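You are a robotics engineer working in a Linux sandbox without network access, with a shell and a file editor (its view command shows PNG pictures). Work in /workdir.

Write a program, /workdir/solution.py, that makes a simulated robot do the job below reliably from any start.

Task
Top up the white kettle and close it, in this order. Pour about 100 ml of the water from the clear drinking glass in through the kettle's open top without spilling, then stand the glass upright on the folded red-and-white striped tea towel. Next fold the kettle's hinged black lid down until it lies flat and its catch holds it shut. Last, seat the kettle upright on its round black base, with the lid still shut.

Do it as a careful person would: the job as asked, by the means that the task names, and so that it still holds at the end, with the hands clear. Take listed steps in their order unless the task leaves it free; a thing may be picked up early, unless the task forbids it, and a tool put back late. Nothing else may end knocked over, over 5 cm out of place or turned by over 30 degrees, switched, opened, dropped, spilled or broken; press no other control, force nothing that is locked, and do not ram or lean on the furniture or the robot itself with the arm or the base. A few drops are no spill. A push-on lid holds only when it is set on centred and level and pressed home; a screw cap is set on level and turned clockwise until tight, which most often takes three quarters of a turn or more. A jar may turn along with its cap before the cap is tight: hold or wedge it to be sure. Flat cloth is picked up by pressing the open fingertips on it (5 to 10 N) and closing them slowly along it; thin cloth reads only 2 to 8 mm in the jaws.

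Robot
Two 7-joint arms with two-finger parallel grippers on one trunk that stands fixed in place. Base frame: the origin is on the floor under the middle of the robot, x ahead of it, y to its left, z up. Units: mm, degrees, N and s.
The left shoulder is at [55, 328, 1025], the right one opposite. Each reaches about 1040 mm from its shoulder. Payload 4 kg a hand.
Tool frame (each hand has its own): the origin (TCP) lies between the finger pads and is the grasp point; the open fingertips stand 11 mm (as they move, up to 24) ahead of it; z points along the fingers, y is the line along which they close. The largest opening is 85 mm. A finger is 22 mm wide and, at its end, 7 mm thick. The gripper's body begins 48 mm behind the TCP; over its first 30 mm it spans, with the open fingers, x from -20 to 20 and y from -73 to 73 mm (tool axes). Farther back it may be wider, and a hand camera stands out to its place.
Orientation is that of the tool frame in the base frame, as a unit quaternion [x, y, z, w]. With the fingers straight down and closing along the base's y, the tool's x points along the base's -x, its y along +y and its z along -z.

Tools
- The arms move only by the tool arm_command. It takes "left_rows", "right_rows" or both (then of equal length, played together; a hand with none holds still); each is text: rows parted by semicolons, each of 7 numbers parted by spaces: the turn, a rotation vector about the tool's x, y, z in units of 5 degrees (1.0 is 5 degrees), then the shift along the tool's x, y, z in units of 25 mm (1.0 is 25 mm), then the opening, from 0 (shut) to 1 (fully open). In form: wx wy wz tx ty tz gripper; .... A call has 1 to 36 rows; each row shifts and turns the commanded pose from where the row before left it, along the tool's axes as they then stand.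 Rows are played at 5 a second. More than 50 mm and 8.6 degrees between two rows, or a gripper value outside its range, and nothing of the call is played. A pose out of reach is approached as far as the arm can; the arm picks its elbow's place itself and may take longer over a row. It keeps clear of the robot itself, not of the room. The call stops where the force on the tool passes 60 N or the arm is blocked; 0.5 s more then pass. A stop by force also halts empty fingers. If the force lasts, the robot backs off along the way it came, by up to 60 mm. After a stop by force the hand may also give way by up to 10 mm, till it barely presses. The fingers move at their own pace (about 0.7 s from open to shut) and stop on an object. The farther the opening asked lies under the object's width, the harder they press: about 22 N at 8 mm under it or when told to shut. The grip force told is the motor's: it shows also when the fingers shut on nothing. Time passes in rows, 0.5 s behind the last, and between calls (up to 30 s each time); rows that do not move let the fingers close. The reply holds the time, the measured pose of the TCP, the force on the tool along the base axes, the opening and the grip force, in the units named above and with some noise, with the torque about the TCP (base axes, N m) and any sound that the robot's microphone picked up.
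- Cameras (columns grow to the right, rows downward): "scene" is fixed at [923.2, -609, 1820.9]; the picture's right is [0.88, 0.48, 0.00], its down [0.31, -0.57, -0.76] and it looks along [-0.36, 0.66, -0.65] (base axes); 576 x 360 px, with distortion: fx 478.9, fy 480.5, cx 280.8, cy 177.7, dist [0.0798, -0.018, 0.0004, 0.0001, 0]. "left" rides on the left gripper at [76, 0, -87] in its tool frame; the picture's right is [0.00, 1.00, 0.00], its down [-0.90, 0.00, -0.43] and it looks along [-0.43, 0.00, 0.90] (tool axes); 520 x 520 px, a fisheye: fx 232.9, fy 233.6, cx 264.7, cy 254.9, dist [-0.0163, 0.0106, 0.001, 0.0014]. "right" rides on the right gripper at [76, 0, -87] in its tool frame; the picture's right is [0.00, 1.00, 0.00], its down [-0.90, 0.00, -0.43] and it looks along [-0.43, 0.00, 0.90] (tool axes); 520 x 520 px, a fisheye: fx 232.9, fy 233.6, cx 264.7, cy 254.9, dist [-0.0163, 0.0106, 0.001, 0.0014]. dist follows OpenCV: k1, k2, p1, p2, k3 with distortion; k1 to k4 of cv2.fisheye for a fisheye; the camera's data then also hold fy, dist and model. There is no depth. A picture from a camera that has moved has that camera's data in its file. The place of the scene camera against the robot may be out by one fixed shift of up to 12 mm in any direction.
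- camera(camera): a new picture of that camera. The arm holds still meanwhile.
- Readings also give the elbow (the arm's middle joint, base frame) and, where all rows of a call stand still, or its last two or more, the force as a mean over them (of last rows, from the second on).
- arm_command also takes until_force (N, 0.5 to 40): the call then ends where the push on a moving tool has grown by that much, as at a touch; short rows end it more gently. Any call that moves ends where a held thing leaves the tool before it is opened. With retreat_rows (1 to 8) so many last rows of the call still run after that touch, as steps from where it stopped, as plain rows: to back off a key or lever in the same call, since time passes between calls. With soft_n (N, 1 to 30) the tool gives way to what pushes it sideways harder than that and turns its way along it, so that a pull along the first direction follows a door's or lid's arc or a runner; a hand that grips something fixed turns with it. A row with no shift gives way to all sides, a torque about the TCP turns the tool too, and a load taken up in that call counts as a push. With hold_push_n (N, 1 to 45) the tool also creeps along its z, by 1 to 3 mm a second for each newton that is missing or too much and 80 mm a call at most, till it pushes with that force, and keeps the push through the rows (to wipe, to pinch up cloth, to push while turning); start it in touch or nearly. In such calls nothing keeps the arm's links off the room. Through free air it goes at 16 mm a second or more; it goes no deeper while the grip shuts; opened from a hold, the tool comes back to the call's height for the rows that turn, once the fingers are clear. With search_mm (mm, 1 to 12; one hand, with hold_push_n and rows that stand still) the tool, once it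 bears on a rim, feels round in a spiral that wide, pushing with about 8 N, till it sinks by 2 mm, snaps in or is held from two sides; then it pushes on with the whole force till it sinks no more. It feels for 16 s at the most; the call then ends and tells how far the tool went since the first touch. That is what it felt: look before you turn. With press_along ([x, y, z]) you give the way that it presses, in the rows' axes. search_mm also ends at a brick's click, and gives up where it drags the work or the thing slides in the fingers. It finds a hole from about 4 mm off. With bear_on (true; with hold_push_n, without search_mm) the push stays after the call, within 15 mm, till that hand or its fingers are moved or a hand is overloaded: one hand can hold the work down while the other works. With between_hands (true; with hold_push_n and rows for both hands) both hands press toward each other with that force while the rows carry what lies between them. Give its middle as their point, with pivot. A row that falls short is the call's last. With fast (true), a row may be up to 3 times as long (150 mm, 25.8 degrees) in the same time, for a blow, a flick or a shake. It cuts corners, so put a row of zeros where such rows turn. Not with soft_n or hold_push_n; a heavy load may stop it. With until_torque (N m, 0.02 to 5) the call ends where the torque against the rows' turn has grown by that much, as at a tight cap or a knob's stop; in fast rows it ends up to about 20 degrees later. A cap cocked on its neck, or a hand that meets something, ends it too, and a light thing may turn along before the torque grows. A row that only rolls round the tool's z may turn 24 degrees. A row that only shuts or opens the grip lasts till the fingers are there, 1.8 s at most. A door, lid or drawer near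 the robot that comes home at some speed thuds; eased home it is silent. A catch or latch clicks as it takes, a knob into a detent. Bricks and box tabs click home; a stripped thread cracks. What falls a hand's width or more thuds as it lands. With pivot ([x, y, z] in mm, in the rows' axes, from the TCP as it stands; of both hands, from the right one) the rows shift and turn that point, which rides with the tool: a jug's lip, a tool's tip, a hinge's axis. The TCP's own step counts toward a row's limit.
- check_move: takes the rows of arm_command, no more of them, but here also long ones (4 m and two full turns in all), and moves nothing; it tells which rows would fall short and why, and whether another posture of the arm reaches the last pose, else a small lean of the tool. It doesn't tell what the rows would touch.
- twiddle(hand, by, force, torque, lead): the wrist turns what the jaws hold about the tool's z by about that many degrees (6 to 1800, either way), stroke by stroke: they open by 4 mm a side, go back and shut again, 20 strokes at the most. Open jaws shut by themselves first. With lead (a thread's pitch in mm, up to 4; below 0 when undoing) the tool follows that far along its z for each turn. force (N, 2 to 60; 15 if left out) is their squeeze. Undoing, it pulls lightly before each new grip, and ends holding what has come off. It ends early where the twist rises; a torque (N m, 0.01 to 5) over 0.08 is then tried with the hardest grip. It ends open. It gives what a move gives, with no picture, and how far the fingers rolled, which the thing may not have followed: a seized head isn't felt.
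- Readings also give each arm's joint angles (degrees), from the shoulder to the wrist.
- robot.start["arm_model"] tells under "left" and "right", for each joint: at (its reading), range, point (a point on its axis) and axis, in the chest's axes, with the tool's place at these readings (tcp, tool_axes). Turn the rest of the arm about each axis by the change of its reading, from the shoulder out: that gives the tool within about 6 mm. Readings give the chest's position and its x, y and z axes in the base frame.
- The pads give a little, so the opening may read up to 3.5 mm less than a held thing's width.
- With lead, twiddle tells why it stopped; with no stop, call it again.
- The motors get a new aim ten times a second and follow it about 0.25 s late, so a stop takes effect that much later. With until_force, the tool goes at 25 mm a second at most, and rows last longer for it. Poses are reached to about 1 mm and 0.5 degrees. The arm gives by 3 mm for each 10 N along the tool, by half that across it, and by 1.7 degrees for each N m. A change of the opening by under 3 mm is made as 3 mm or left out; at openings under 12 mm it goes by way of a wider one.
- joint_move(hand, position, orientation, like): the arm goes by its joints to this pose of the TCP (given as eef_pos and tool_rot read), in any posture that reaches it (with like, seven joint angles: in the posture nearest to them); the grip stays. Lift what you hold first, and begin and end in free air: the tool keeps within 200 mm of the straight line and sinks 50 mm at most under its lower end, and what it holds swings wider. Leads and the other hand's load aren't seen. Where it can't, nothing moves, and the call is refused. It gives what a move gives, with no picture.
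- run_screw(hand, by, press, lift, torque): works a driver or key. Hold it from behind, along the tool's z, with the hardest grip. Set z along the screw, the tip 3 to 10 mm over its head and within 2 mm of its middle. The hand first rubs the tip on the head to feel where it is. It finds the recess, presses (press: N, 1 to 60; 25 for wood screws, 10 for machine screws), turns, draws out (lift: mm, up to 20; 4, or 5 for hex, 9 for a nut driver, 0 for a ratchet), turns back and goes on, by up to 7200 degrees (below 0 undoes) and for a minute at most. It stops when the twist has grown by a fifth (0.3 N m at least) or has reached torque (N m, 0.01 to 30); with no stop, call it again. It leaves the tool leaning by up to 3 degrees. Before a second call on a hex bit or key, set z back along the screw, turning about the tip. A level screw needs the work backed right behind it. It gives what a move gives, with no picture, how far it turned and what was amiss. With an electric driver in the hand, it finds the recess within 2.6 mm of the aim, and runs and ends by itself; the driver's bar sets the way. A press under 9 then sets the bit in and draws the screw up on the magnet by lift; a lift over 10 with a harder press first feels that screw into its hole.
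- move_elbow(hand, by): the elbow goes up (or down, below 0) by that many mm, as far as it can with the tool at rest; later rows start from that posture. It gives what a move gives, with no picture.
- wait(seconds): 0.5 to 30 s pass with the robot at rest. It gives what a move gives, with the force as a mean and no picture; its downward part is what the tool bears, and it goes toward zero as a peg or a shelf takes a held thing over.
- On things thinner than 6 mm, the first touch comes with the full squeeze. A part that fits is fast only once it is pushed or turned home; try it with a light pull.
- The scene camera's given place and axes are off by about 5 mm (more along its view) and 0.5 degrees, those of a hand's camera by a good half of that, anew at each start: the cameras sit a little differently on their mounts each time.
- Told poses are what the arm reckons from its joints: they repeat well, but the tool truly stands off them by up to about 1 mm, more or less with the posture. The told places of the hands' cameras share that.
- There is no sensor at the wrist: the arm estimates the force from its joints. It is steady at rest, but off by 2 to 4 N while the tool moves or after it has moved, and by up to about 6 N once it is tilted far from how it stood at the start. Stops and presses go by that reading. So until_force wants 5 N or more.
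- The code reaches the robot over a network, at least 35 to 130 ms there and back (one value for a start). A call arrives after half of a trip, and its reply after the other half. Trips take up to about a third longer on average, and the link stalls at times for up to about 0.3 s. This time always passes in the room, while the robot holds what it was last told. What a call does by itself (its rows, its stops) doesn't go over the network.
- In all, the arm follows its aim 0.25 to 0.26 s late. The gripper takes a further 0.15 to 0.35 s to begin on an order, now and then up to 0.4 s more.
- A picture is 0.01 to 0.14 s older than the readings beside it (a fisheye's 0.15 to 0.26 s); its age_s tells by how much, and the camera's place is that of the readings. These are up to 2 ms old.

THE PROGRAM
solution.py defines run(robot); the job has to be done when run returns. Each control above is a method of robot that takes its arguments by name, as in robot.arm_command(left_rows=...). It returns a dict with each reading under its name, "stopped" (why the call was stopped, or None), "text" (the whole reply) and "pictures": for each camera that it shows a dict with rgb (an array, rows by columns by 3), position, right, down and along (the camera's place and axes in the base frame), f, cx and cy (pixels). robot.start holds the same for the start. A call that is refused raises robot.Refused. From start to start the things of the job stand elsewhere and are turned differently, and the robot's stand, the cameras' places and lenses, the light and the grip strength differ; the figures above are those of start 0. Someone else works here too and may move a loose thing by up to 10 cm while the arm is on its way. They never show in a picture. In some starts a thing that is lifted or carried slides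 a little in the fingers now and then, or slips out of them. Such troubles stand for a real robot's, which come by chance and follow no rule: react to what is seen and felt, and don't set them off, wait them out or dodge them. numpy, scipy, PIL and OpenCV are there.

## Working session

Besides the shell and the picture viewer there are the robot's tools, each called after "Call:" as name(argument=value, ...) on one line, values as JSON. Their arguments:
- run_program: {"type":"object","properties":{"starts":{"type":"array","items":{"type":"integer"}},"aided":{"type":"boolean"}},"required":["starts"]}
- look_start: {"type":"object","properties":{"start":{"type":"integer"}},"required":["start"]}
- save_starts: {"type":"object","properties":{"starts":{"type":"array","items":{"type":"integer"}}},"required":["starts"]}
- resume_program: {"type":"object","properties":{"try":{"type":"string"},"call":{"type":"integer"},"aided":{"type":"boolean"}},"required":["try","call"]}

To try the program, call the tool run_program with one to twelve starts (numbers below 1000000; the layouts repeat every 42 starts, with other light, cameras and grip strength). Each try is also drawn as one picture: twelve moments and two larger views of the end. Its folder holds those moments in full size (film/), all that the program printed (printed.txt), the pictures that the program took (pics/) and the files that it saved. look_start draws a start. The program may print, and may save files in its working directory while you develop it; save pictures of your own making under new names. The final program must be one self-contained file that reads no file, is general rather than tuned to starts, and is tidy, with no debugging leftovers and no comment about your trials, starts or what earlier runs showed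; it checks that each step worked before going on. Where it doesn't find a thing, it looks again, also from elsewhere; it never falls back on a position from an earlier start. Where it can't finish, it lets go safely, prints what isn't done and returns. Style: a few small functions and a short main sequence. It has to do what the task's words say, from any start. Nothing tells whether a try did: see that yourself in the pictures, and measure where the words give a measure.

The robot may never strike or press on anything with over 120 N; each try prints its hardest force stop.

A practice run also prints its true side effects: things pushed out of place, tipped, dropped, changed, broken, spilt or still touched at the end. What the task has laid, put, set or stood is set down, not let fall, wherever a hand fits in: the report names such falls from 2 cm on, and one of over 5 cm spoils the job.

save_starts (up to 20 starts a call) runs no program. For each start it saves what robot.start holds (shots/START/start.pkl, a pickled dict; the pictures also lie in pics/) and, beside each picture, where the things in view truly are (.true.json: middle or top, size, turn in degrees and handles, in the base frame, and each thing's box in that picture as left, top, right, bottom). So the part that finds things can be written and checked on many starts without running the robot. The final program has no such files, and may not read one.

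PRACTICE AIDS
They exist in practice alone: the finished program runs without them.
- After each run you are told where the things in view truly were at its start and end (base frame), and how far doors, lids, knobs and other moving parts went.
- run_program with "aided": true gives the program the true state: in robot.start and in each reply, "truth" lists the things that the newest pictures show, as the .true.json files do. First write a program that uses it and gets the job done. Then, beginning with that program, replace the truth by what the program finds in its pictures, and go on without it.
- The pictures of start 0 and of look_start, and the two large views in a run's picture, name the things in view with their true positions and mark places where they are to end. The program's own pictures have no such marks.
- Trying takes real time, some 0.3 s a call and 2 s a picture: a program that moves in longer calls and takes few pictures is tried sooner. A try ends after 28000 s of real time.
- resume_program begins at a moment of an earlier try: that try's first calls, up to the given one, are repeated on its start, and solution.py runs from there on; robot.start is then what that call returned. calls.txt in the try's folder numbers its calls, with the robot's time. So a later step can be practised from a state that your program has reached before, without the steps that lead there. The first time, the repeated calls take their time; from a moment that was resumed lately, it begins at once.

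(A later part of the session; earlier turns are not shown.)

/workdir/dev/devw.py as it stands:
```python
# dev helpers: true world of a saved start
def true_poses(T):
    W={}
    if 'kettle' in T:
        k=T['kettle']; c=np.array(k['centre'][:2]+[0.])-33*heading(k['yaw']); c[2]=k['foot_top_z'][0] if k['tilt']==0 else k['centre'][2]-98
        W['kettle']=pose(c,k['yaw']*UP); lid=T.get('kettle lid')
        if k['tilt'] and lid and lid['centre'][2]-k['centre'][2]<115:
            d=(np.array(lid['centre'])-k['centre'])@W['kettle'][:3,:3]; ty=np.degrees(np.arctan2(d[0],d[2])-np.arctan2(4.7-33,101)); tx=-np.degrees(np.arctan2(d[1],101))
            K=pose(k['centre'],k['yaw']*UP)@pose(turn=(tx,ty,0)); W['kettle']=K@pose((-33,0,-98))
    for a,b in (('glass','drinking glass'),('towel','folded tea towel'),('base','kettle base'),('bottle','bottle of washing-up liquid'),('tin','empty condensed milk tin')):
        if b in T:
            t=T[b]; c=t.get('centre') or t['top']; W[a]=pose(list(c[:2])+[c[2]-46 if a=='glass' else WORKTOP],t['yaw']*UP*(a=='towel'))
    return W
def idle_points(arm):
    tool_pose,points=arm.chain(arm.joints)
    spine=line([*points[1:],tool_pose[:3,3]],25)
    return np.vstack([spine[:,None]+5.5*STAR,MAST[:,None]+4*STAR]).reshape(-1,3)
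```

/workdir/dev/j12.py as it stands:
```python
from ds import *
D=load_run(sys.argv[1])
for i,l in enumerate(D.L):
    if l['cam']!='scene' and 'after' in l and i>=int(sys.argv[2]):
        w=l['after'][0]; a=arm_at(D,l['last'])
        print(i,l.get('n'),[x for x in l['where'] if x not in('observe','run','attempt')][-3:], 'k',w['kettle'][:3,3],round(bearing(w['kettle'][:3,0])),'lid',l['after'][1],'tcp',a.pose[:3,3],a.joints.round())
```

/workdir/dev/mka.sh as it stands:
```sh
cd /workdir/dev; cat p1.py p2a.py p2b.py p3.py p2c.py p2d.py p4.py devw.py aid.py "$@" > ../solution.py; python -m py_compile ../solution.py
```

```bash
cd /workdir/dev; sed -n 1260,1640p ../solution.py
```

```text
        return
    kettle = world.get("kettle", pose(middle))[:3, 3]
    for spot in [kettle + 160 * heading(bearing(kettle - pictures[0].eye)), *(middle + ring(200, 0, 5))]:
        if go_to(arm, world, view_plans(world, spot + (40 if "kettle" in world else 260) * UP)) is not None:
            pictures += arm.look()
        if discover(pictures, world) or set(SEEN) - set(world) <= set(BYSTANDERS):
            return
    raise Unfinished("not all things can be found")


def survey(robot):
    """Choose the arm that is nearer to the work, and find the walls and the things."""
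    arms = [Arm(robot, hand) for hand in ("left", "right")]
    first = Picture(robot.start["pictures"]["scene"], np.vstack([arm.body for arm in arms]))
    middle = worktop_middle(first)
    arm, idle = sorted(arms, key=lambda arm: np.linalg.norm(arm.shoulder - middle))
    arm.other = idle
    plane = middle + grid(*[np.arange(-600, 600, 2.5)] * 2, [0])[:, :, 0]
    pictures, bare = calibrate(arm, [*overlook(arm, middle), first], plane)
    normals, distances = find_walls(plane, bare, arm.shoulder)
    idle_limbs = line([*idle.chain(idle.joints)[1][1:], idle.pose[:3, 3]], 25)
    own_body = np.vstack([*(idle_limbs[:, None] + 5.5 * STAR), *(MAST[:, None] + 4 * STAR), arm.shoulder + COLUMN])
    world = World((normals, distances), own_body, worktop_tiles(plane, bare, normals, distances))
    find_all(arm, world, pictures, middle)
    footprints = np.vstack([placed(world[name], SHAPES[name]) for name in world if name not in BYSTANDERS])
    world.walls = normals, np.maximum(distances, np.max(footprints @ normals.T, 0) + 2)
    world.found = dict(world)
    return arm, world


def travel(arm, world, plan, lean):
    """Go to the plan's start; if need be, the empty hand first unwinds its wrist high over the worktop."""
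    room, start = Room(arm, world, (), arm.load, arm.width), (arm.pose, arm.lean)
    legs = room.route(start, arm.joints, plan, lean)
    if not legs and not arm.load:
        yaw = bearing(world["kettle"][:3, 3] + world["towel"][:3, 3] - 2 * arm.shoulder)
        rests = {bend: arm.senses * [yaw, 8, 0, 90, 0, bend, 0] for bend in (-20, 20)}
        for rest in rests.values():
            legs = legs or room.route((arm.chain(rest)[0], 0), rest, plan, lean)
            if legs:
                break
        rising = legs and room.route(start, arm.joints, [arm.chain(rests[np.copysign(20, arm.joints[5])])[0]], 0)
        if not rising:
            return False
        for leg in rising:
            arm.take(*leg)
        arm.unwind(rests[np.copysign(20, arm.joints[5])])
        arm.take([arm.chain(rest)[0]], [rest])
    for leg in legs or ():
        arm.take(*leg)
    return legs is not None


def go_to(arm, world, plans, touched=(), to_hold=None):
    """Go to the start of the best plan that can be reached; gives its key, or None."""
    room = Room(arm, world, touched, arm.load or to_hold, arm.width)
    for key, lean in itertools.islice(ranked(room, plans, arm.pose), 12):
        with contextlib.suppress(arm.robot.Refused):
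            if travel(arm, world, plans[key], lean):
                return key
    return None


def look_for(arm, world, name):
    """Look for a thing from several places around the one where it was last seen, and at last all over the worktop."""
    pictures = []
    for spot in world[name][:3, 3] + ring(120, 40, 4):
        if go_to(arm, world, view_plans(world, spot, arm.load)) is not None:
            if observe(arm, world, name):
                return
            pictures += arm.look()
    for score, place in search(pictures, world, name, world.tiles):
        if score > 2 * SEEN[name] and is_free(world, place):
            world[name] = place
            return
    raise Unfinished(f"the {name} cannot be found")


def approach(arm, world, name, planner, touching=True, to_hold=None):
    """Go to the start of the best plan and look at the thing from there; plan anew if something has moved.

    The open lid falls at a touch, so the kettle is first looked at from farther off.
    """
    if name == "kettle" and world.lid_angle and go_to(arm, world, from_afar(planner()), (name,) * touching) is not None:
        observe(arm, world, name)
    for attempt in range(5):
        key, before = go_to(arm, world, planner(), (name,) * touching, to_hold), world.but()
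        if key is None:
            raise NoWay(f"there is no clear way to the {name}")
        if not observe(arm, world, name) and not attempt and not arm.hooks:
            look_for(arm, world, name)
        elif all(displacement(other, before[other], world[other]) < 15 for other in before if other != arm.holding):
            plans = planner()
            if key in plans:
                return key, plans[key]
    raise Unfinished(f"the {name} does not stay in its place")


def inspect(arm, world, name):
    approach(arm, world, name, lambda: view_plans(world, world[name][:3, 3] + 20 * UP), touching=False)


def arrange_kettle(arm, world, score):
    """Slide and turn the kettle, stroke by stroke, if that makes room for the steps to come."""
    for _ in range(8):
        stroke = next_stroke(arm, world, score)
        if stroke is None:
            return
        arm.grip(PINCH_OPENING)
        try:
            _, plan = approach(arm, world, "kettle", lambda: pinch_plans(world, world["kettle"] @ stroke))
        except NoWay:
            return
        arm.follow(plan[:2], 15, until_force=15)
        if apart(arm.pose, plan[1])[0] < 5 and 3 < arm.grip(0) < 28:
            arm.guide(plan[1:-1])
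            world["kettle"] = world["kettle"] @ stroke
            plan.reverse()
        arm.grip(PINCH_OPENING)
        arm.go(plan[:1], 15)
        observe(arm, world, "kettle")


def set_down(arm, expected):
    """Lower the tool until it bears at the expected height, or again and again above it."""
    for _ in range(3):
        arm.follow([pose(-8 * UP) @ expected], 3, until_force=8)
        if arm.pose[2, 3] < expected[2, 3] + 3:
            return


def take_glass(arm, world):
    """Lift the glass; if it slides in the fingers as it comes up, set it down and take it anew."""
    unhindered = {pitch: glass_score(arm, world.but(kettle=pose(-1000 * UP)), pitch) for pitch in GLASS_GRIPS}
    pitch = max(GLASS_GRIPS, key=lambda pitch: unhindered[pitch] - pitch / 3)
    arrange_kettle(arm, world, lambda world: min(pour_score(arm, world, pitch),
                                                 ENOUGH + glass_score(arm, world, pitch) - unhindered[pitch]))
    arm.grip(OPEN)
    inspect(arm, world, "glass")
    for attempt in range(4):
        _, plan = approach(arm, world, "glass", lambda: take_plans(world, glass_grip(pitch)))
        arm.go(plan[:2], 12)
        arm.load, arm.first_grip, world.fill = ("glass", glass_grip(pitch)), glass_grip(pitch), 0
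        arm.taken_from = arm.pose @ arm.first_grip
        arm.grip(0)
        if arm.holds():
            arm.follow(plan[2:], 6)
        if arm.holds():
            observe(arm, world)
            if apart(arm.load[1], arm.first_grip)[0] < 12 or attempt > 1:
                return
            set_down(arm, arm.taken_from @ np.linalg.inv(arm.load[1]))
        world["glass"], arm.load = arm.taken_from, None
        arm.grip(OPEN)
        arm.go(plan[:1], 15)
    raise Unfinished("the glass cannot be held")


def pour(arm, world):
    """Gauge the water, tilt the glass as far as keeps all but the portion, gauge again and top up if need be."""
    if not arm.load:
        take_glass(arm, world)
    (yaw, side), plan = approach(arm, world, "kettle", lambda: pour_plans(world, arm.load[1]), False)
    if arm.heard_click or not world.lid_angle:
        raise Unfinished("the kettle's lid is not open")

    def tilt(end, step):
        start = tilt_of(arm.load_pose)
        tilts = np.linspace(start, end, 2 + int(abs(end - start) / step))[1:]
        arm.glide([pouring(world, arm.load[1], yaw, side, angle) for angle in tilts], 20)

    def gauge(*tilts):
        for angle in tilts:
            tilt(angle, 6)
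            track_load(arm, world, arm.look())
        return VOLUMES[world.fill.argmax()]

    try:
        left = gauge(0, 15, 30)
        aim = world.to_keep = world.to_keep or max(left - PORTION, 15)
        for _ in range(3):
            if left < world.to_keep + 10:
                break
            tilt(tilt_to_keep(aim), 2)
            arm.call("wait", seconds=2)
            world.fill = -np.abs(VOLUMES - world.to_keep)
            left = gauge(30, 10, 20, 30)
            aim -= left - world.to_keep
    finally:
        tilt(0, 6)
    arm.go(plan[:1], 20)
    poured = PORTION + world.to_keep - left
    if poured < 0.75 * PORTION:
        raise Unfinished(f"only {poured:.0f} ml were poured")
    print(f"About {poured:.0f} ml were poured.")


def stand_glass(arm, world):
    if not arm.load:
        take_glass(arm, world)
    _, plan = approach(arm, world, "towel", lambda: stand_plans(world, arm.load[1]))
    arm.go(plan[:2], 15)
    set_down(arm, plan[2])
    world["glass"], arm.load = pose(TOWEL_TOP * UP) @ standing(arm.load_pose), None
    arm.grip(OPEN)
    arm.go(plan[3:], 12)
    if not observe(arm, world, "glass"):
        inspect(arm, world, "glass")
    if apart(world["glass"], world["towel"])[0] > 55:
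        raise Unfinished("the glass does not stand on the towel")
    world.done_with = "glass", "towel"


def seat_scores(arm, world):
    return {side: seat_score(arm, world, kettle_grip(side))[0] for side in (1, -1)}


def draw_base(arm, world):
    """Draw the base a little nearer, if the arm is too weak to hold the kettle over it."""
    if max(seat_scores(arm, world).values()) < 0 and apart(world["base"], world.found["base"])[0] < 10:
        pull = 35 * heading(bearing(arm.shoulder - world["base"][:3, 3]))
        arm.grip(0)
        with contextlib.suppress(NoWay):
            arm.go(approach(arm, world, "base", lambda: draw_plans(world, pull))[1], 5)
            world["base"] = pose(pull) @ world["base"]
            observe(arm, world, "base")


def best_side(arm, world):
    """Make the kettle ready for shutting and lifting, and tell from which side to hook its handle."""
    draw_base(arm, world)
    seats = seat_scores(arm, world)

    def carry_score(world, side):
        return ENOUGH if world.seated else min(hook_score(arm, world, side), ENOUGH + seats[side] - max(seats.values()))

    arrange_kettle(arm, world, lambda world: min(lid_score(arm, world), max(carry_score(world, side) for side in seats)))
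    return max(seats, key=lambda side: carry_score(world, side))


def shut_lid(arm, world):
    """Push the lid down until its catch clicks and it is seen to stay flat."""
    best_side(arm, world)
    arm.grip(0)
    for _ in range(3):
        _, plan = approach(arm, world, "kettle", lambda: lid_plans(world))
        arm.follow(plan[:-2], 12)
        set_down(arm, plan[-2])
        arm.go(plan[-1:])
        world.lid_angle = 0 if arm.heard_click else world.lid_angle
        observe(arm, world, "kettle")
        if arm.heard_click and not world.lid_angle:
            return
    if world.lid_angle:
        raise Unfinished("the lid does not stay shut")


def hook_kettle(arm, world, side):
    """Hook the handle and lift the kettle. Tells whether it hangs as it should; if not, it is down again."""
    arm.grip(OPEN)
    inspect(arm, world, "kettle")
    _, plan = approach(arm, world, "kettle", lambda: {side: hook_plan(world, side)}, to_hold=("kettle", kettle_grip(side)))
    arm.go(plan[:2], 12)
    arm.tare, arm.taken_from = arm.tare + arm.weight, world["kettle"]
    arm.go(plan[2:3], 5)
    arm.grip(HOOK_OPENING)
    arm.load = "kettle", hanging_grip(side)
    arm.follow([pose(22 * UP) @ plan[2]], 4)
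    if arm.weight > 8:
        arm.go(plan[3:], 6)
        observe(arm, world)
        if apart(arm.load[1], hanging_grip(side))[1] < 18:
            return True
    arm.go(plan[2:3], 4)
    return False


def lower_kettle(arm, world, side):
    """Bring the kettle down into the base, as long as it weighs on the hand.

    A cord across the dish draws the base aside meanwhile, and tilts the kettle so that its foot slides to the high side.
    """
    if arm.aloft:
        short = seat_score(arm, world, hanging_grip(side))[1]
        arm.go(approach(arm, world, "base", lambda: seat_plans(arm, world, hanging_grip(side), short))[1][1:2], 6)
    yaw, base = bearing(arm.pose[:3, 2]), world["base"]
    for _ in range(3):
        observe(arm, world, "base")
        if arm.weight < 5:
            return
        if world.off_centre < 10:
            break
        arm.follow([pose(14 * UP) @ seating(world, arm.load[1], yaw)], 3)
    lead = 0.3 * (world["base"] - base)[:3, 3] + 60 * arm.taken_from[:3, 2] * [1, 1, 0]
    arm.follow([pose(rise * UP + lead) @ seating(world, arm.load[1], yaw) for rise in (14, -6)], 2)


def unhook(arm, world):
    """Let the kettle stand where it is, and draw the hand out of its handle."""
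    arm.follow([pose(-5 * UP) @ arm.pose], 3)
    observe(arm, world)
    low, away = arm.pose @ way_out(arm.load[1])
    world["kettle"], arm.load, arm.opening = world.resting("kettle", world["kettle"]), None, OPEN
    arm.go([low, low, away], 6)
    observe(arm, world, "kettle")


def carry_kettle(arm, world):
    side = best_side(arm, world)
    if not world.seated:
        if hook_kettle(arm, world, side):
            lower_kettle(arm, world, side)
            world.allowance += 1.5
        unhook(arm, world)


def seat_kettle(arm, world):
    """Carry the kettle to its base, until it is seen to sit there with its lid shut."""
    for tries_left in (3, 2, 1, 0):
        arm.grip(OPEN)
        if world.over_base:
            inspect(arm, world, "kettle")
            observe(arm, world, "base")
        else:
            inspect(arm, world, "base")
        if world.lid_angle:
            shut_lid(arm, world)
        if world.seated:
            return
        if tries_left:
            carry_kettle(arm, world)
    raise Unfinished("the kettle does not sit on its base")


def let_go(arm, world):
    """Set a load down, where it came from if it is up in the air; then open the hand, back off and look."""
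    if arm.load and arm.holds() and arm.aloft:
        down = arm.taken_from @ np.linalg.inv(arm.load[1])
        with contextlib.suppress(Unfinished):
            go_to(arm, world, {"back": [pose(60 * UP) @ down, down]}, ("base",))
    if arm.load and arm.holds():
        down = standing(arm.load_pose) @ np.linalg.inv(arm.load[1])
        arm.follow([pose(10 * UP) @ down], 5, until_force=20)
        set_down(arm, down)
        if arm.hooks:
            return unhook(arm, world)
    if arm.load:
        world[arm.holding], arm.load = world.resting(arm.holding, arm.load_pose), None
    arm.grip(max(arm.opening, PINCH_OPENING) if arm.width < 50 else OPEN)
    back = arm.pose @ pose(-70 * UP)
    arm.follow([back, pose(30 * UP) @ back], 10)
    observe(arm, world)


def attempt(step, arm, world):
    """Do a step; after trouble of any kind, let go safely and have a further go. Tells whether it is done."""
    for _ in range(3):
        try:
            step(arm, world)
            return True
        except Exception as trouble:
            print(f"Trouble: {trouble}.")
            with contextlib.suppress(Unfinished, arm.robot.Refused):
                let_go(arm, world)
    return False


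STEPS = {pour: "pouring the water", stand_glass: "standing the glass on the towel",
         shut_lid: "shutting the lid", seat_kettle: "seating the kettle on its base"}


def run(robot):
    to_do = list(STEPS)
    try:
        arm, world = survey(robot)
        while to_do and attempt(to_do[0], arm, world):
            del to_do[0]
    except Exception as trouble:
        print(f"Trouble: {trouble}.")
    print("Not done: " + ", ".join(STEPS[step] for step in to_do) + "." if to_do else "All done.")
```

```bash
cd /workdir/dev; sh mka.sh; cat ../runs/083_start21002/printed.txt; python j12.py 083_start21002 4 2>&1 | head -40
```

```text
l w2 UNSEEN8 ke UNSEEN12 ke UNSEEN14 keAbout 94 ml were poured.
 [231 click]All done.
 cpu81
6 23 ['take_glass', 'arrange_kettle', 'approach'] k [401.5 563.8 910. ] -99 lid 82.0 tcp [ 374.2  609.8 1253.5] [-45.  -5.   1.  81.  -5.  75.  10.]
8 27 ['take_glass', 'arrange_kettle', 'approach'] k [401.5 563.8 910. ] -99 lid 82.0 tcp [ 374.   610.6 1154.1] [-44.  -6.   1. 100.  -6.  57.  12.]
10 39 ['arrange_kettle', 'approach', 'look_for'] k [401.9 562.8 910. ] -100 lid 82.0 tcp [ 373.8  387.5 1110.5] [  44.   -8.   -2.  132.   62.   78. -122.]
12 52 ['take_glass', 'arrange_kettle', 'approach'] k [401.9 562.8 910. ] -100 lid 82.0 tcp [ 375.2  610.1 1153.8] [-45.  -6.   0. 100.  -6.  56.  12.]
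14 74 ['pour', 'take_glass', 'arrange_kettle'] k [401.9 562.8 910. ] -55 lid 82.0 tcp [ 348.8  577.7 1154. ] [ -4.  -5.  14.  99.  29.  73. -67.]
16 83 ['take_glass', 'arrange_kettle', 'approach'] k [404.5 568.4 910. ] -49 lid 82.0 tcp [ 349.5  576.9 1253.9] [-102.   -8.  -67.   78.   14.   84.  -46.]
18 90 ['take_glass', 'arrange_kettle', 'approach'] k [405.6 568.  910. ] -49 lid 82.0 tcp [ 350.9  577.3 1154. ] [-34.   4.  -0.  83.   8.  86. -51.]
20 105 ['pour', 'take_glass', 'arrange_kettle'] k [405.  575.6 910. ] 3 lid 82.0 tcp [ 361.   536.1 1153.8] [ -31.    9.   -6.   78.   10.   96. -105.]
22 116 ['take_glass', 'inspect', 'approach'] k [405.  575.6 910. ] 3 lid 82.0 tcp [ 698.   479.6 1100. ] [ -2.  40.  -2.  46.  30.  84. -71.]
24 136 ['pour', 'take_glass', 'approach'] k [405.  575.6 910. ] 3 lid 82.0 tcp [687.7 451.1 957.9] [ 16.  54.  -1.  84. -97. -77.  43.]
26 143 ['pour', 'take_glass'] k [405.  575.6 910. ] 3 lid 82.0 tcp [717.6 530.4 996. ] [  9.  51.   1.  81. -94. -71.  50.]
28 156 ['pour', 'approach'] k [403.5 576.  910. ] 3 lid 82.0 tcp [ 305.4  387.3 1193.7] [ 145.   16.  105.  124. -126.  -91.   59.]
30 166 ['pour', 'approach'] k [402.6 574.5 910. ] 3 lid 82.0 tcp [ 337.4  482.5 1206.9] [  34.   -8.   -1.  126. -112.  -95.   59.]
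46 206 ['stand_glass', 'approach'] k [402.6 574.5 910. ] 3 lid 82.0 tcp [ 209.7  585.7 1067.2] [  -2.   24.    3.  123. -128.  -94.   28.]
48 214 ['stand_glass'] k [402.6 574.5 910. ] 3 lid 82.0 tcp [205.4 589.3 993.1] [  -4.   35.    2.  127. -128.  -85.   16.]
50 224 ['shut_lid', 'approach'] k [402.6 574.5 910. ] 3 lid 82.0 tcp [ 442.6  370.9 1288.4] [  83.   12.   58.   86. -126.  -96.   84.]
52 229 ['shut_lid', 'approach'] k [402.6 574.5 910. ] 3 lid 82.0 tcp [ 467.6  457.3 1246.1] [  79.   10.   67.   97. -123.  -80.   82.]
54 235 ['shut_lid'] k [403.9 576.  910. ] 2 lid 0 tcp [ 376.1  529.4 1194.3] [  81.  -14.   52.  120. -107.  -96.   65.]
56 246 ['seat_kettle', 'inspect', 'approach'] k [403.9 576.  910. ] 2 lid 0 tcp [ 331.3  753.1 1100.3] [ -48.    8.   -0.   96. -160.  -52.  139.]
58 259 ['hook_kettle', 'inspect', 'approach'] k [403. 575. 910.] 3 lid 0 tcp [ 352.7  435.  1060.2] [  27.    2.   -6.  130. -125.  -76.   49.]
60 266 ['carry_kettle', 'hook_kettle', 'approach'] k [402.5 574.5 910. ] 2 lid 0 tcp [ 531.2  526.9 1029.3] [  13.   45.    0.   95. -108.  -92.   89.]
62 276 ['seat_kettle', 'carry_kettle', 'hook_kettle'] k [ 400.4  578.5 1007.6] 9 lid 0 tcp [ 527.2  594.  1125.9] [   8.   36.    5.   96. -101.  -89.   99.]
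64 281 ['carry_kettle', 'lower_kettle', 'approach'] k [ 343.3  806.4 1010. ] 10 lid 0 tcp [ 464.7  820.2 1135.7] [-25.  30.  -1. 103. -78. -67.  93.]
66 285 ['seat_kettle', 'carry_kettle', 'lower_kettle'] k [343.5 812.2 939.3] 6 lid 0 tcp [ 465.1  821.  1064.5] [-25.  36.  -0. 105. -77. -66.  86.]
68 290 ['seat_kettle', 'carry_kettle', 'unhook'] k [340.5 817.1 929.5] 5 lid 0 tcp [ 468.1  823.8 1049.5] [-26.  37.  -1. 104. -78. -66.  87.]
70 296 ['seat_kettle', 'carry_kettle', 'unhook'] k [342.5 811.3 925.8] 8 lid 0 tcp [ 474.2  771.2 1045.5] [-18.  41.  -1. 102. -85. -77.  89.]
72 303 ['seat_kettle', 'inspect', 'approach'] k [342.5 810.5 924.6] 9 lid 0 tcp [ 368.8  663.5 1075.7] [ -14.   14.   -0.  110. -118.  -69.   62.]
74 306 ['seat_kettle'] k [342.5 810.5 924.6] 9 lid 0 tcp [ 368.8  663.5 1075.7] [ -14.   14.   -0.  110. -118.  -69.   62.]
```

Call:
run_program(starts=[25226,25228,25229,25230,25231,25232,25233,25234,25235,25236,25241,25200])

```text
start 25226: the program ran to its end; ended at 317 s after 211 calls; force stops 0; side effects: none; picture: runs/084_start25226/film.png
truly, at the start (base frame, mm): drinking glass middle [455.0, -486.0, 956.0], turned -147.0 degrees; kettle middle [635.0, -585.0, 1008.0], turned -148.0 degrees; folded tea towel middle [544.0, -330.0, 918.0], turned -48.0 degrees; kettle lid middle [617.0, -597.0, 1166.0], turned to 81.8 degrees (shut 0.0, open 82.0); kettle base top [868.0, -479.0, 927.0], turned 178.0 degrees; kettle switch middle [564.0, -515.0, 932.0], turned to 0.0 degrees (shut 0.0, open 14.0); door lever middle [8.0, 660.0, 1021.0], turned to -0.0 degrees (shut 0.0, open 40.0); top kitchen unit drawer middle [618.0, -408.0, 787.0], slid to 0.0 (shut 0.0, open 475.0)
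truly, at the end (base frame, mm): drinking glass middle [546.0, -330.0, 973.0], turned 119.0 degrees; kettle middle [840.0, -494.0, 1024.0], turned -148.0 degrees; folded tea towel middle [544.0, -330.0, 918.0], turned -48.0 degrees; kettle lid middle [864.0, -480.0, 1125.0], turned to -0.0 degrees (shut 0.0, open 82.0); kettle switch middle [769.0, -425.0, 948.0], turned to 0.0 degrees (shut 0.0, open 14.0); kettle base middle [868.0, -479.0, 921.0], turned -92.0 degrees; kettle base cord middle [878.0, -612.0, 953.0]; top kitchen unit drawer middle [618.0, -408.0, 787.0], slid to 0.0 (shut 0.0, open 475.0); kettle base plug middle [833.0, -705.0, 1080.0], turned -135.0 degrees; door lever middle [8.0, 660.0, 1021.0], turned to -0.0 degrees (shut 0.0, open 40.0); empty condensed milk tin middle [714.0, -742.0, 951.0], turned 135.0 degrees
truly, parts that move: kettle lid turns from 0 (shut) to 82 (open) degrees: 81.8 at the start, -0 to 81.8 on the way, -0 at the end; kettle switch turns from 0 (shut) to 14 (open) degrees: 0 at the start, 0 to 0 on the way, 0 at the end; door lever turns from 0 (shut) to 40 (open) degrees: -0 at the start, -0 to -0 on the way, -0 at the end; top kitchen unit drawer slides from 0 (shut) to 475 (open) mm: 0 at the start, 0 to 0 on the way, 0 at the end; second kitchen unit drawer slides from 0 (shut) to 475 (open) mm: 0 at the start, 0 to 0 on the way, 0 at the end; tap spout turns from 0 (shut) to 60 (open) degrees: 0 at the start, 0 to 0 on the way, 0 at the end
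r w2About 100 ml were poured.
 [141 click]All done.
 cpu53

start 25228: the program ran to its end; ended at 349 s after 252 calls; force stops 0; side effects: none; picture: runs/084_start25228/film.png
truly, at the start (base frame, mm): drinking glass middle [603.0, -60.0, 956.0], turned -107.0 degrees; kettle middle [868.0, 70.0, 1008.0], turned -92.0 degrees; folded tea towel middle [613.0, 208.0, 918.0], turned -32.0 degrees; kettle lid middle [868.0, 48.0, 1166.0], turned to 81.8 degrees (shut 0.0, open 82.0); kettle base top [867.0, 369.0, 927.0], turned 171.0 degrees
truly, at the end (base frame, mm): drinking glass middle [612.0, 208.0, 973.0], turned -108.0 degrees; kettle middle [864.0, 339.0, 1024.0], turned -97.0 degrees; folded tea towel middle [613.0, 208.0, 918.0], turned -32.0 degrees; kettle lid middle [868.0, 367.0, 1125.0], turned to -0.0 degrees (shut 0.0, open 82.0); kettle base top [867.0, 369.0, 927.0], turned 171.0 degrees; kettle switch middle [765.0, 327.0, 948.0], turned to 0.0 degrees (shut 0.0, open 14.0); kettle base middle [867.0, 369.0, 921.0], turned -99.0 degrees; top kitchen unit drawer middle [725.0, 199.0, 787.0], slid to 0.0 (shut 0.0, open 475.0); kettle base cord middle [1019.0, 215.0, 946.0]; kettle base plug middle [1088.0, 140.0, 1080.0], turned -90.0 degrees; empty condensed milk tin middle [1030.0, 30.0, 951.0], turned -180.0 degrees; second kitchen unit drawer middle [725.0, 199.0, 642.0], slid to 0.0 (shut 0.0, open 475.0)
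truly, parts that move: kettle lid turns from 0 (shut) to 82 (open) degrees: 81.8 at the start, -0 to 81.9 on the way, -0 at the end; kettle switch turns from 0 (shut) to 14 (open) degrees: 0 at the start, 0 to 0 on the way, 0 at the end; top kitchen unit drawer slides from 0 (shut) to 475 (open) mm: 0 at the start, 0 to 0 on the way, 0 at the end; second kitchen unit drawer slides from 0 (shut) to 475 (open) mm: 0 at the start, 0 to 0 on the way, 0 at the end; tap spout turns from 0 (shut) to 60 (open) degrees: 0 at the start, 0 to 0 on the way, 0 at the end
l w2 UNSEEN8 glAbout 95 ml were poured.
 [172 click]All done.
 cpu46

start 25229: the program ran to its end; ended at 495 s after 355 calls; force stops 0; side effects: none; picture: runs/084_start25229/film.png
truly, at the start (base frame, mm): drinking glass middle [777.0, -70.0, 956.0], turned -91.0 degrees; kettle middle [893.0, 109.0, 1008.0], turned -102.0 degrees; folded tea towel middle [662.0, 445.0, 918.0], turned 31.0 degrees; kettle lid middle [889.0, 88.0, 1166.0], turned to 81.8 degrees (shut 0.0, open 82.0); kettle base top [921.0, 383.0, 927.0], turned 86.0 degrees
truly, at the end (base frame, mm): drinking glass middle [660.0, 443.0, 973.0], turned -72.0 degrees; kettle middle [900.0, 398.0, 1024.0], turned 143.0 degrees; folded tea towel middle [662.0, 445.0, 918.0], turned 31.0 degrees; kettle lid middle [922.0, 381.0, 1125.0], turned to -0.0 degrees (shut 0.0, open 82.0); kettle base top [921.0, 383.0, 927.0], turned 86.0 degrees; kettle base middle [921.0, 383.0, 921.0], turned 176.0 degrees; kettle base cord middle [1001.0, 224.0, 972.0]; kettle switch middle [939.0, 489.0, 948.0], turned to 0.0 degrees (shut 0.0, open 14.0); top kitchen unit drawer middle [775.0, 249.0, 787.0], slid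 to 0.0 (shut 0.0, open 475.0); kettle base plug middle [1138.0, 190.0, 1080.0], turned -90.0 degrees; empty condensed milk tin middle [1080.0, 80.0, 951.0], turned -180.0 degrees; washing-up liquid cap middle [1058.0, -19.0, 1091.0], turned -90.0 degrees; bottle of washing-up liquid middle [1058.0, -19.0, 1002.0], turned -90.0 degrees; second kitchen unit drawer middle [775.0, 249.0, 642.0], slid to 0.0 (shut 0.0, open 475.0)
truly, parts that move: kettle lid turns from 0 (shut) to 82 (open) degrees: 81.8 at the start, -0 to 82 on the way, -0 at the end; kettle switch turns from 0 (shut) to 14 (open) degrees: 0 at the start, 0 to 0.1 on the way, 0 at the end; top kitchen unit drawer slides from 0 (shut) to 475 (open) mm: 0 at the start, 0 to 0 on the way, 0 at the end; tap spout turns from 0 (shut) to 60 (open) degrees: 0 at the start, 0 to 0 on the way, 0 at the end; second kitchen unit drawer slides from 0 (shut) to 475 (open) mm: 0 at the start, 0 to 0 on the way, 0 at the end
l w2 ODD tin [478.4  75.5]About 99 ml were poured.
 [271 click]All done.
 cpu66

start 25230: the program ran to its end; ended at 334 s after 239 calls; force stops 0; side effects: none; picture: runs/084_start25230/film.png
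truly, at the start (base frame, mm): drinking glass middle [594.0, -36.0, 956.0], turned -6.0 degrees; kettle middle [819.0, 106.0, 1008.0], turned -169.0 degrees; folded tea towel middle [599.0, 393.0, 918.0], turned 21.0 degrees; kettle lid middle [798.0, 101.0, 1166.0], turned to 81.8 degrees (shut 0.0, open 82.0); kettle base top [845.0, 345.0, 927.0], turned 92.0 degrees
truly, at the end (base frame, mm): drinking glass middle [595.0, 391.0, 973.0], turned 74.0 degrees; kettle middle [842.0, 314.0, 1024.0], turned -101.0 degrees; folded tea towel middle [599.0, 393.0, 918.0], turned 21.0 degrees; kettle lid middle [848.0, 342.0, 1125.0], turned to -0.0 degrees (shut 0.0, open 82.0); kettle base top [845.0, 345.0, 927.0], turned 92.0 degrees; kettle switch middle [743.0, 309.0, 948.0], turned to 0.0 degrees (shut 0.0, open 14.0); kettle base middle [845.0, 345.0, 921.0], turned -178.0 degrees; kettle base cord middle [947.0, 182.0, 972.0]; top kitchen unit drawer middle [725.0, 199.0, 787.0], slid to 0.0 (shut 0.0, open 475.0); kettle base plug middle [1088.0, 140.0, 1080.0], turned -90.0 degrees; empty condensed milk tin middle [1030.0, 30.0, 951.0], turned -180.0 degrees; second kitchen unit drawer middle [725.0, 199.0, 642.0], slid to 0.0 (shut 0.0, open 475.0)
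truly, parts that move: kettle lid turns from 0 (shut) to 82 (open) degrees: 81.8 at the start, -0 to 81.9 on the way, -0 at the end; kettle switch turns from 0 (shut) to 14 (open) degrees: 0 at the start, 0 to 0 on the way, 0 at the end; top kitchen unit drawer slides from 0 (shut) to 475 (open) mm: 0 at the start, 0 to 0 on the way, 0 at the end; second kitchen unit drawer slides from 0 (shut) to 475 (open) mm: 0 at the start, 0 to 0 on the way, 0 at the end; tap spout turns from 0 (shut) to 60 (open) degrees: 0 at the start, 0 to 0 on the way, 0 at the end
l w2 ODD bottle [571.8  99.4]About 98 ml were poured.
 [163 click]All done.
 cpu41

start 25231: the program ran to its end; ended at 482 s after 357 calls; force stops 0; side effects: none; picture: runs/084_start25231/film.png
truly, at the start (base frame, mm): drinking glass middle [687.0, 63.0, 956.0], turned 147.0 degrees; kettle middle [879.0, 109.0, 1008.0], turned 92.0 degrees; folded tea towel middle [612.0, 436.0, 918.0], turned 98.0 degrees; kettle lid middle [877.0, 131.0, 1166.0], turned to 81.8 degrees (shut 0.0, open 82.0); kettle base top [921.0, 426.0, 927.0], turned 176.0 degrees
truly, at the end (base frame, mm): drinking glass middle [610.0, 434.0, 973.0], turned 180.0 degrees; kettle middle [921.0, 396.0, 1024.0], turned -90.0 degrees; folded tea towel middle [612.0, 436.0, 918.0], turned 98.0 degrees; kettle lid middle [921.0, 424.0, 1125.0], turned to -0.0 degrees (shut 0.0, open 82.0); kettle base top [921.0, 426.0, 927.0], turned 176.0 degrees; kettle switch middle [824.0, 372.0, 948.0], turned to 0.0 degrees (shut 0.0, open 14.0); kettle base middle [921.0, 426.0, 921.0], turned -94.0 degrees; kettle base cord middle [1047.0, 271.0, 944.0]; top kitchen unit drawer middle [725.0, 249.0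, 787.0], slid to 0.0 (shut 0.0, open 475.0); kettle base plug middle [1088.0, 190.0, 1080.0], turned -90.0 degrees; empty condensed milk tin middle [1030.0, 80.0, 951.0], turned -180.0 degrees; washing-up liquid cap middle [1008.0, -19.0, 1091.0], turned -90.0 degrees; bottle of washing-up liquid middle [1008.0, -19.0, 1002.0], turned -90.0 degrees; second kitchen unit drawer middle [725.0, 249.0, 642.0], slid to 0.0 (shut 0.0, open 475.0)
truly, parts that move: kettle lid turns from 0 (shut) to 82 (open) degrees: 81.8 at the start, -0 to 81.9 on the way, -0 at the end; kettle switch turns from 0 (shut) to 14 (open) degrees: 0 at the start, 0 to 0 on the way, 0 at the end; top kitchen unit drawer slides from 0 (shut) to 475 (open) mm: 0 at the start, 0 to 0 on the way, 0 at the end; tap spout turns from 0 (shut) to 60 (open) degrees: 0 at the start, 0 to 0 on the way, 0 at the end; second kitchen unit drawer slides from 0 (shut) to 475 (open) mm: 0 at the start, 0 to 0 on the way, 0 at the end
l w2 ODD tin FalseAbout 99 ml were poured.
 [267 click]All done.
 cpu70

start 25232: the program ran to its end; ended at 304 s after 213 calls; force stops 0; side effects: none; picture: runs/084_start25232/film.png
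truly, at the start (base frame, mm): drinking glass middle [633.0, 96.0, 956.0], turned 98.0 degrees; kettle middle [871.0, 106.0, 1008.0], turned -96.0 degrees; folded tea towel middle [627.0, 275.0, 918.0], turned 128.0 degrees; kettle lid middle [869.0, 84.0, 1166.0], turned to 81.8 degrees (shut 0.0, open 82.0); kettle base top [906.0, 335.0, 927.0], turned 13.0 degrees
truly, at the end (base frame, mm): drinking glass middle [626.0, 275.0, 973.0], turned 76.0 degrees; kettle middle [913.0, 303.0, 1029.0], turned -101.0 degrees; folded tea towel middle [627.0, 275.0, 918.0], turned 128.0 degrees; kettle lid middle [922.0, 335.0, 1128.0], turned to -0.0 degrees (shut 0.0, open 82.0); kettle switch middle [812.0, 295.0, 956.0], turned to 0.0 degrees (shut 0.0, open 14.0); kettle base cord middle [958.0, 257.0, 960.0]; kettle base middle [918.0, 328.0, 921.0], turned 100.0 degrees; top kitchen unit drawer middle [725.0, 249.0, 787.0], slid to 0.0 (shut 0.0, open 475.0); kettle base plug middle [1088.0, 190.0, 1080.0], turned -90.0 degrees; empty condensed milk tin middle [1030.0, 80.0, 951.0], turned -180.0 degrees; washing-up liquid cap middle [1008.0, -19.0, 1091.0], turned -90.0 degrees; bottle of washing-up liquid middle [1008.0, -19.0, 1002.0], turned -90.0 degrees; second kitchen unit drawer middle [725.0, 249.0, 642.0], slid to 0.0 (shut 0.0, open 475.0)
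truly, parts that move: kettle lid turns from 0 (shut) to 82 (open) degrees: 81.8 at the start, -0 to 81.8 on the way, -0 at the end; kettle switch turns from 0 (shut) to 14 (open) degrees: 0 at the start, 0 to 0 on the way, 0 at the end; top kitchen unit drawer slides from 0 (shut) to 475 (open) mm: 0 at the start, 0 to 0 on the way, 0 at the end; second kitchen unit drawer slides from 0 (shut) to 475 (open) mm: 0 at the start, 0 to 0 on the way, 0 at the end; tap spout turns from 0 (shut) to 60 (open) degrees: 0 at the start, 0 to 0 on the way, 0 at the end
l w2About 101 ml were poured.
 [138 click] UNSEEN50 baAll done.
 cpu48

start 25233: the program ran to its end; ended at 440 s after 320 calls; force stops 0; side effects: none; picture: runs/084_start25233/film.png
truly, at the start (base frame, mm): drinking glass middle [669.0, -95.0, 956.0], turned -72.0 degrees; kettle middle [893.0, 59.0, 1008.0], turned -102.0 degrees; folded tea towel middle [615.0, 358.0, 918.0], turned -76.0 degrees; kettle lid middle [889.0, 38.0, 1166.0], turned to 81.8 degrees (shut 0.0, open 82.0); kettle base top [916.0, 377.0, 927.0], turned 180.0 degrees
truly, at the end (base frame, mm): drinking glass middle [614.0, 353.0, 973.0], turned -46.0 degrees; kettle middle [921.0, 347.0, 1024.0], turned -89.0 degrees; folded tea towel middle [615.0, 358.0, 918.0], turned -76.0 degrees; kettle lid middle [921.0, 375.0, 1125.0], turned to -0.0 degrees (shut 0.0, open 82.0); kettle base top [916.0, 377.0, 927.0], turned 180.0 degrees; kettle switch middle [825.0, 322.0, 948.0], turned to 0.0 degrees (shut 0.0, open 14.0); kettle base middle [916.0, 377.0, 921.0], turned -90.0 degrees; top kitchen unit drawer middle [775.0, 199.0, 787.0], slid to 0.0 (shut 0.0, open 475.0); kettle base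 cord middle [1071.0, 232.0, 949.0]; kettle base plug middle [1138.0, 140.0, 1080.0], turned -90.0 degrees; empty condensed milk tin middle [1080.0, 30.0, 951.0], turned -180.0 degrees; second kitchen unit drawer middle [775.0, 199.0, 642.0], slid to 0.0 (shut 0.0, open 475.0)
truly, parts that move: kettle lid turns from 0 (shut) to 82 (open) degrees: 81.8 at the start, -0 to 81.9 on the way, -0 at the end; kettle switch turns from 0 (shut) to 14 (open) degrees: 0 at the start, 0 to 0 on the way, 0 at the end; top kitchen unit drawer slides from 0 (shut) to 475 (open) mm: 0 at the start, 0 to 0 on the way, 0 at the end; second kitchen unit drawer slides from 0 (shut) to 475 (open) mm: 0 at the start, 0 to 0 on the way, 0 at the end
l w2About 99 ml were poured.
 [235 click]All done.
 cpu58

start 25234: the program ran to its end; ended at 374 s after 267 calls; force stops 0; side effects: none; picture: runs/084_start25234/film.png
truly, at the start (base frame, mm): drinking glass middle [631.0, 44.0, 956.0], turned 105.0 degrees; kettle middle [832.0, -9.0, 1008.0], turned 123.0 degrees; folded tea towel middle [614.0, 380.0, 918.0], turned 158.0 degrees; kettle lid middle [819.0, 9.0, 1166.0], turned to 81.8 degrees (shut 0.0, open 82.0); kettle base top [952.0, 325.0, 927.0], turned 34.0 degrees
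truly, at the end (base frame, mm): drinking glass middle [611.0, 377.0, 973.0], turned -169.0 degrees; kettle middle [938.0, 352.0, 1024.0], turned 116.0 degrees; folded tea towel middle [614.0, 380.0, 918.0], turned 158.0 degrees; kettle lid middle [949.0, 327.0, 1125.0], turned to -0.0 degrees (shut 0.0, open 82.0); kettle base cord middle [962.0, 213.0, 978.0]; kettle base middle [953.0, 325.0, 921.0], turned 124.0 degrees; kettle base plug middle [1088.0, 140.0, 1080.0], turned -90.0 degrees; top kitchen unit drawer middle [725.0, 199.0, 787.0], slid to 0.0 (shut 0.0, open 475.0); empty condensed milk tin middle [1030.0, 30.0, 951.0], turned -180.0 degrees; washing-up liquid cap middle [1008.0, -69.0, 1091.0], turned -90.0 degrees; bottle of washing-up liquid middle [1008.0, -69.0, 1002.0], turned -90.0 degrees; second kitchen unit drawer middle [725.0, 199.0, 642.0], slid to 0.0 (shut 0.0, open 475.0)
truly, parts that move: kettle lid turns from 0 (shut) to 82 (open) degrees: 81.8 at the start, -0 to 82 on the way, -0 at the end; kettle switch turns from 0 (shut) to 14 (open) degrees: 0 at the start, 0 to 0 on the way, 0 at the end; top kitchen unit drawer slides from 0 (shut) to 475 (open) mm: 0 at the start, 0 to 0 on the way, 0 at the end; second kitchen unit drawer slides from 0 (shut) to 475 (open) mm: 0 at the start, 0 to 0 on the way, 0 at the end; tap spout turns from 0 (shut) to 60 (open) degrees: 0 at the start, 0 to 0 on the way, 0 at the end
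l w2About 103 ml were poured.
 [176 click]All done.
 cpu40

start 25235: the program ran to its end; ended at 486 s after 339 calls; force stops 0; side effects: none; picture: runs/084_start25235/film.png
truly, at the start (base frame, mm): drinking glass middle [610.0, -55.0, 956.0], turned 144.0 degrees; kettle middle [861.0, 76.0, 1008.0], turned -89.0 degrees; folded tea towel middle [591.0, 442.0, 918.0], turned -112.0 degrees; kettle lid middle [862.0, 54.0, 1166.0], turned to 81.8 degrees (shut 0.0, open 82.0); kettle base top [953.0, 375.0, 927.0], turned -83.0 degrees
truly, at the end (base frame, mm): drinking glass middle [588.0, 438.0, 973.0], turned 164.0 degrees; kettle middle [953.0, 389.0, 1027.0], turned 126.0 degrees; folded tea towel middle [591.0, 442.0, 918.0], turned -112.0 degrees; kettle lid middle [962.0, 366.0, 1129.0], turned to -0.0 degrees (shut 0.0, open 82.0); kettle base middle [974.0, 361.0, 921.0], turned -3.0 degrees; kettle base cord middle [1029.0, 312.0, 958.0]; kettle base plug middle [1088.0, 190.0, 1080.0], turned -90.0 degrees; top kitchen unit drawer middle [725.0, 249.0, 787.0], slid to 0.0 (shut 0.0, open 475.0); empty condensed milk tin middle [1030.0, 80.0, 951.0], turned -180.0 degrees; washing-up liquid cap middle [1008.0, -19.0, 1091.0], turned -90.0 degrees; bottle of washing-up liquid middle [1008.0, -19.0, 1002.0], turned -90.0 degrees
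truly, parts that move: kettle lid turns from 0 (shut) to 82 (open) degrees: 81.8 at the start, -0 to 82 on the way, -0 at the end; kettle switch turns from 0 (shut) to 14 (open) degrees: 0 at the start, 0 to 0 on the way, 0 at the end; top kitchen unit drawer slides from 0 (shut) to 475 (open) mm: 0 at the start, 0 to 0 on the way, 0 at the end; second kitchen unit drawer slides from 0 (shut) to 475 (open) mm: 0 at the start, 0 to 0 on the way, 0 at the end; tap spout turns from 0 (shut) to 60 (open) degrees: 0 at the start, 0 to 0 on the way, 0 at the end
l w2About 97 ml were poured.
 [235 click] MOVED76 ba 16All done.
 cpu61

start 25236: the program ran to its end; ended at 346 s after 241 calls; force stops 0; side effects: none; picture: runs/084_start25236/film.png
truly, at the start (base frame, mm): drinking glass middle [387.0, -359.0, 956.0], turned -87.0 degrees; kettle middle [603.0, -590.0, 1008.0], turned -147.0 degrees; folded tea towel middle [574.0, -286.0, 918.0], turned -105.0 degrees; kettle lid middle [585.0, -602.0, 1166.0], turned to 81.8 degrees (shut 0.0, open 82.0); kettle base top [868.0, -479.0, 927.0], turned -137.0 degrees; kettle switch middle [530.0, -522.0, 932.0], turned to 0.0 degrees (shut 0.0, open 14.0); top kitchen unit drawer middle [618.0, -408.0, 787.0], slid to 0.0 (shut 0.0, open 475.0); door lever middle [8.0, 660.0, 1021.0], turned to -0.0 degrees (shut 0.0, open 40.0); kettle base middle [868.0, -479.0, 921.0], turned -47.0 degrees
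truly, at the end (base frame, mm): drinking glass middle [574.0, -285.0, 973.0], turned 162.0 degrees; kettle middle [836.0, -504.0, 1026.0], turned -160.0 degrees; folded tea towel middle [574.0, -286.0, 918.0], turned -105.0 degrees; kettle lid middle [857.0, -493.0, 1128.0], turned to -0.0 degrees (shut 0.0, open 82.0); kettle switch middle [784.0, -422.0, 946.0], turned to 0.0 degrees (shut 0.0, open 14.0); kettle base middle [867.0, -495.0, 921.0], turned -53.0 degrees; kettle base cord middle [877.0, -579.0, 958.0]; kettle base plug middle [833.0, -705.0, 1080.0], turned -135.0 degrees; top kitchen unit drawer middle [618.0, -408.0, 787.0], slid to 0.0 (shut 0.0, open 475.0); door lever middle [8.0, 660.0, 1021.0], turned to -0.0 degrees (shut 0.0, open 40.0); empty condensed milk tin middle [714.0, -742.0, 951.0], turned 135.0 degrees; washing-up liquid cap middle [629.0, -797.0, 1091.0], turned -135.0 degrees
truly, parts that move: kettle lid turns from 0 (shut) to 82 (open) degrees: 81.8 at the start, -0 to 81.9 on the way, -0 at the end; kettle switch turns from 0 (shut) to 14 (open) degrees: 0 at the start, 0 to 0 on the way, 0 at the end; top kitchen unit drawer slides from 0 (shut) to 475 (open) mm: 0 at the start, 0 to 0 on the way, 0 at the end; door lever turns from 0 (shut) to 40 (open) degrees: -0 at the start, -0 to -0 on the way, -0 at the end; tap spout turns from 0 (shut) to 60 (open) degrees: 0 at the start, 0 to 0 on the way, 0 at the end; tap lever turns from 0 (shut) to 40 (open) degrees: -0 at the start, -0 to -0 on the way, -0 at the end; second kitchen unit drawer slides from 0 (shut) to 475 (open) mm: 0 at the start, 0 to 0 on the way, 0 at the end
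r w2About 100 ml were poured.
 [171 click]All done.
 cpu61

start 25241: the program ran to its end; ended at 517 s after 339 calls; force stops 0; side effects: none; picture: runs/084_start25241/film.png
truly, at the start (base frame, mm): drinking glass middle [537.0, 2.0, 956.0], turned 83.0 degrees; kettle middle [817.0, 163.0, 1008.0], turned -99.0 degrees; folded tea towel middle [655.0, 443.0, 918.0], turned -125.0 degrees; kettle lid middle [815.0, 141.0, 1166.0], turned to 81.8 degrees (shut 0.0, open 82.0); kettle base top [953.0, 375.0, 927.0], turned -82.0 degrees; kettle switch middle [718.0, 154.0, 932.0], turned to 0.0 degrees (shut 0.0, open 14.0)
truly, at the end (base frame, mm): drinking glass middle [654.0, 438.0, 973.0], turned 83.0 degrees; kettle middle [951.0, 383.0, 1027.0], turned 137.0 degrees; folded tea towel middle [655.0, 443.0, 918.0], turned -125.0 degrees; kettle lid middle [964.0, 364.0, 1129.0], turned to -0.0 degrees (shut 0.0, open 82.0); kettle base cord middle [1027.0, 312.0, 958.0]; kettle base middle [974.0, 360.0, 921.0], turned -4.0 degrees; kettle base plug middle [1088.0, 190.0, 1080.0], turned -90.0 degrees; empty condensed milk tin middle [1030.0, 80.0, 951.0], turned -180.0 degrees; top kitchen unit drawer middle [725.0, 249.0, 787.0], slid to 0.0 (shut 0.0, open 475.0); washing-up liquid cap middle [1008.0, -19.0, 1091.0], turned -90.0 degrees; bottle of washing-up liquid middle [1008.0, -19.0, 1002.0], turned -90.0 degrees
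truly, parts that move: kettle lid turns from 0 (shut) to 82 (open) degrees: 81.8 at the start, -0 to 81.9 on the way, -0 at the end; kettle switch turns from 0 (shut) to 14 (open) degrees: 0 at the start, 0 to 0 on the way, 0 at the end; top kitchen unit drawer slides from 0 (shut) to 475 (open) mm: 0 at the start, 0 to 0 on the way, 0 at the end; second kitchen unit drawer slides from 0 (shut) to 475 (open) mm: 0 at the start, 0 to 0 on the way, 0 at the end
l w2 ODD bottle [573.2 105. ] ODD tin [473.2  75. ]About 99 ml were poured.
 [249 click]All done.
 cpu77

start 25200: the program ran to its end; ended at 457 s after 331 calls; force stops 0; side effects: none; picture: runs/084_start25200/film.png
truly, at the start (base frame, mm): drinking glass middle [615.0, -91.0, 956.0], turned 109.0 degrees; kettle middle [823.0, 133.0, 1008.0], turned -12.0 degrees; folded tea towel middle [562.0, 224.0, 918.0], turned 54.0 degrees; kettle lid middle [844.0, 129.0, 1166.0], turned to 81.8 degrees (shut 0.0, open 82.0); kettle base top [959.0, 317.0, 927.0], turned -64.0 degrees
truly, at the end (base frame, mm): drinking glass middle [558.0, 222.0, 973.0], turned 129.0 degrees; kettle middle [946.0, 319.0, 1028.0], turned 125.0 degrees; folded tea towel middle [562.0, 224.0, 918.0], turned 53.0 degrees; kettle lid middle [955.0, 293.0, 1129.0], turned to -0.0 degrees (shut 0.0, open 82.0); kettle base cord middle [1016.0, 257.0, 957.0]; kettle base middle [976.0, 296.0, 921.0], turned 21.0 degrees; kettle base plug middle [1088.0, 140.0, 1080.0], turned -90.0 degrees; empty condensed milk tin middle [1030.0, 30.0, 951.0], turned -180.0 degrees; top kitchen unit drawer middle [725.0, 199.0, 787.0], slid to 0.0 (shut 0.0, open 475.0); washing-up liquid cap middle [1008.0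, -69.0, 1091.0], turned -90.0 degrees; bottle of washing-up liquid middle [1008.0, -69.0, 1002.0], turned -90.0 degrees
truly, parts that move: kettle lid turns from 0 (shut) to 82 (open) degrees: 81.8 at the start, -0 to 81.9 on the way, -0 at the end; kettle switch turns from 0 (shut) to 14 (open) degrees: 0 at the start, 0 to 0 on the way, 0 at the end; top kitchen unit drawer slides from 0 (shut) to 475 (open) mm: 0 at the start, 0 to 0 on the way, 0 at the end; second kitchen unit drawer slides from 0 (shut) to 475 (open) mm: 0 at the start, 0 to 0 on the way, 0 at the end
l w2About 102 ml were poured.
 [235 click]All done.
 cpu58
```

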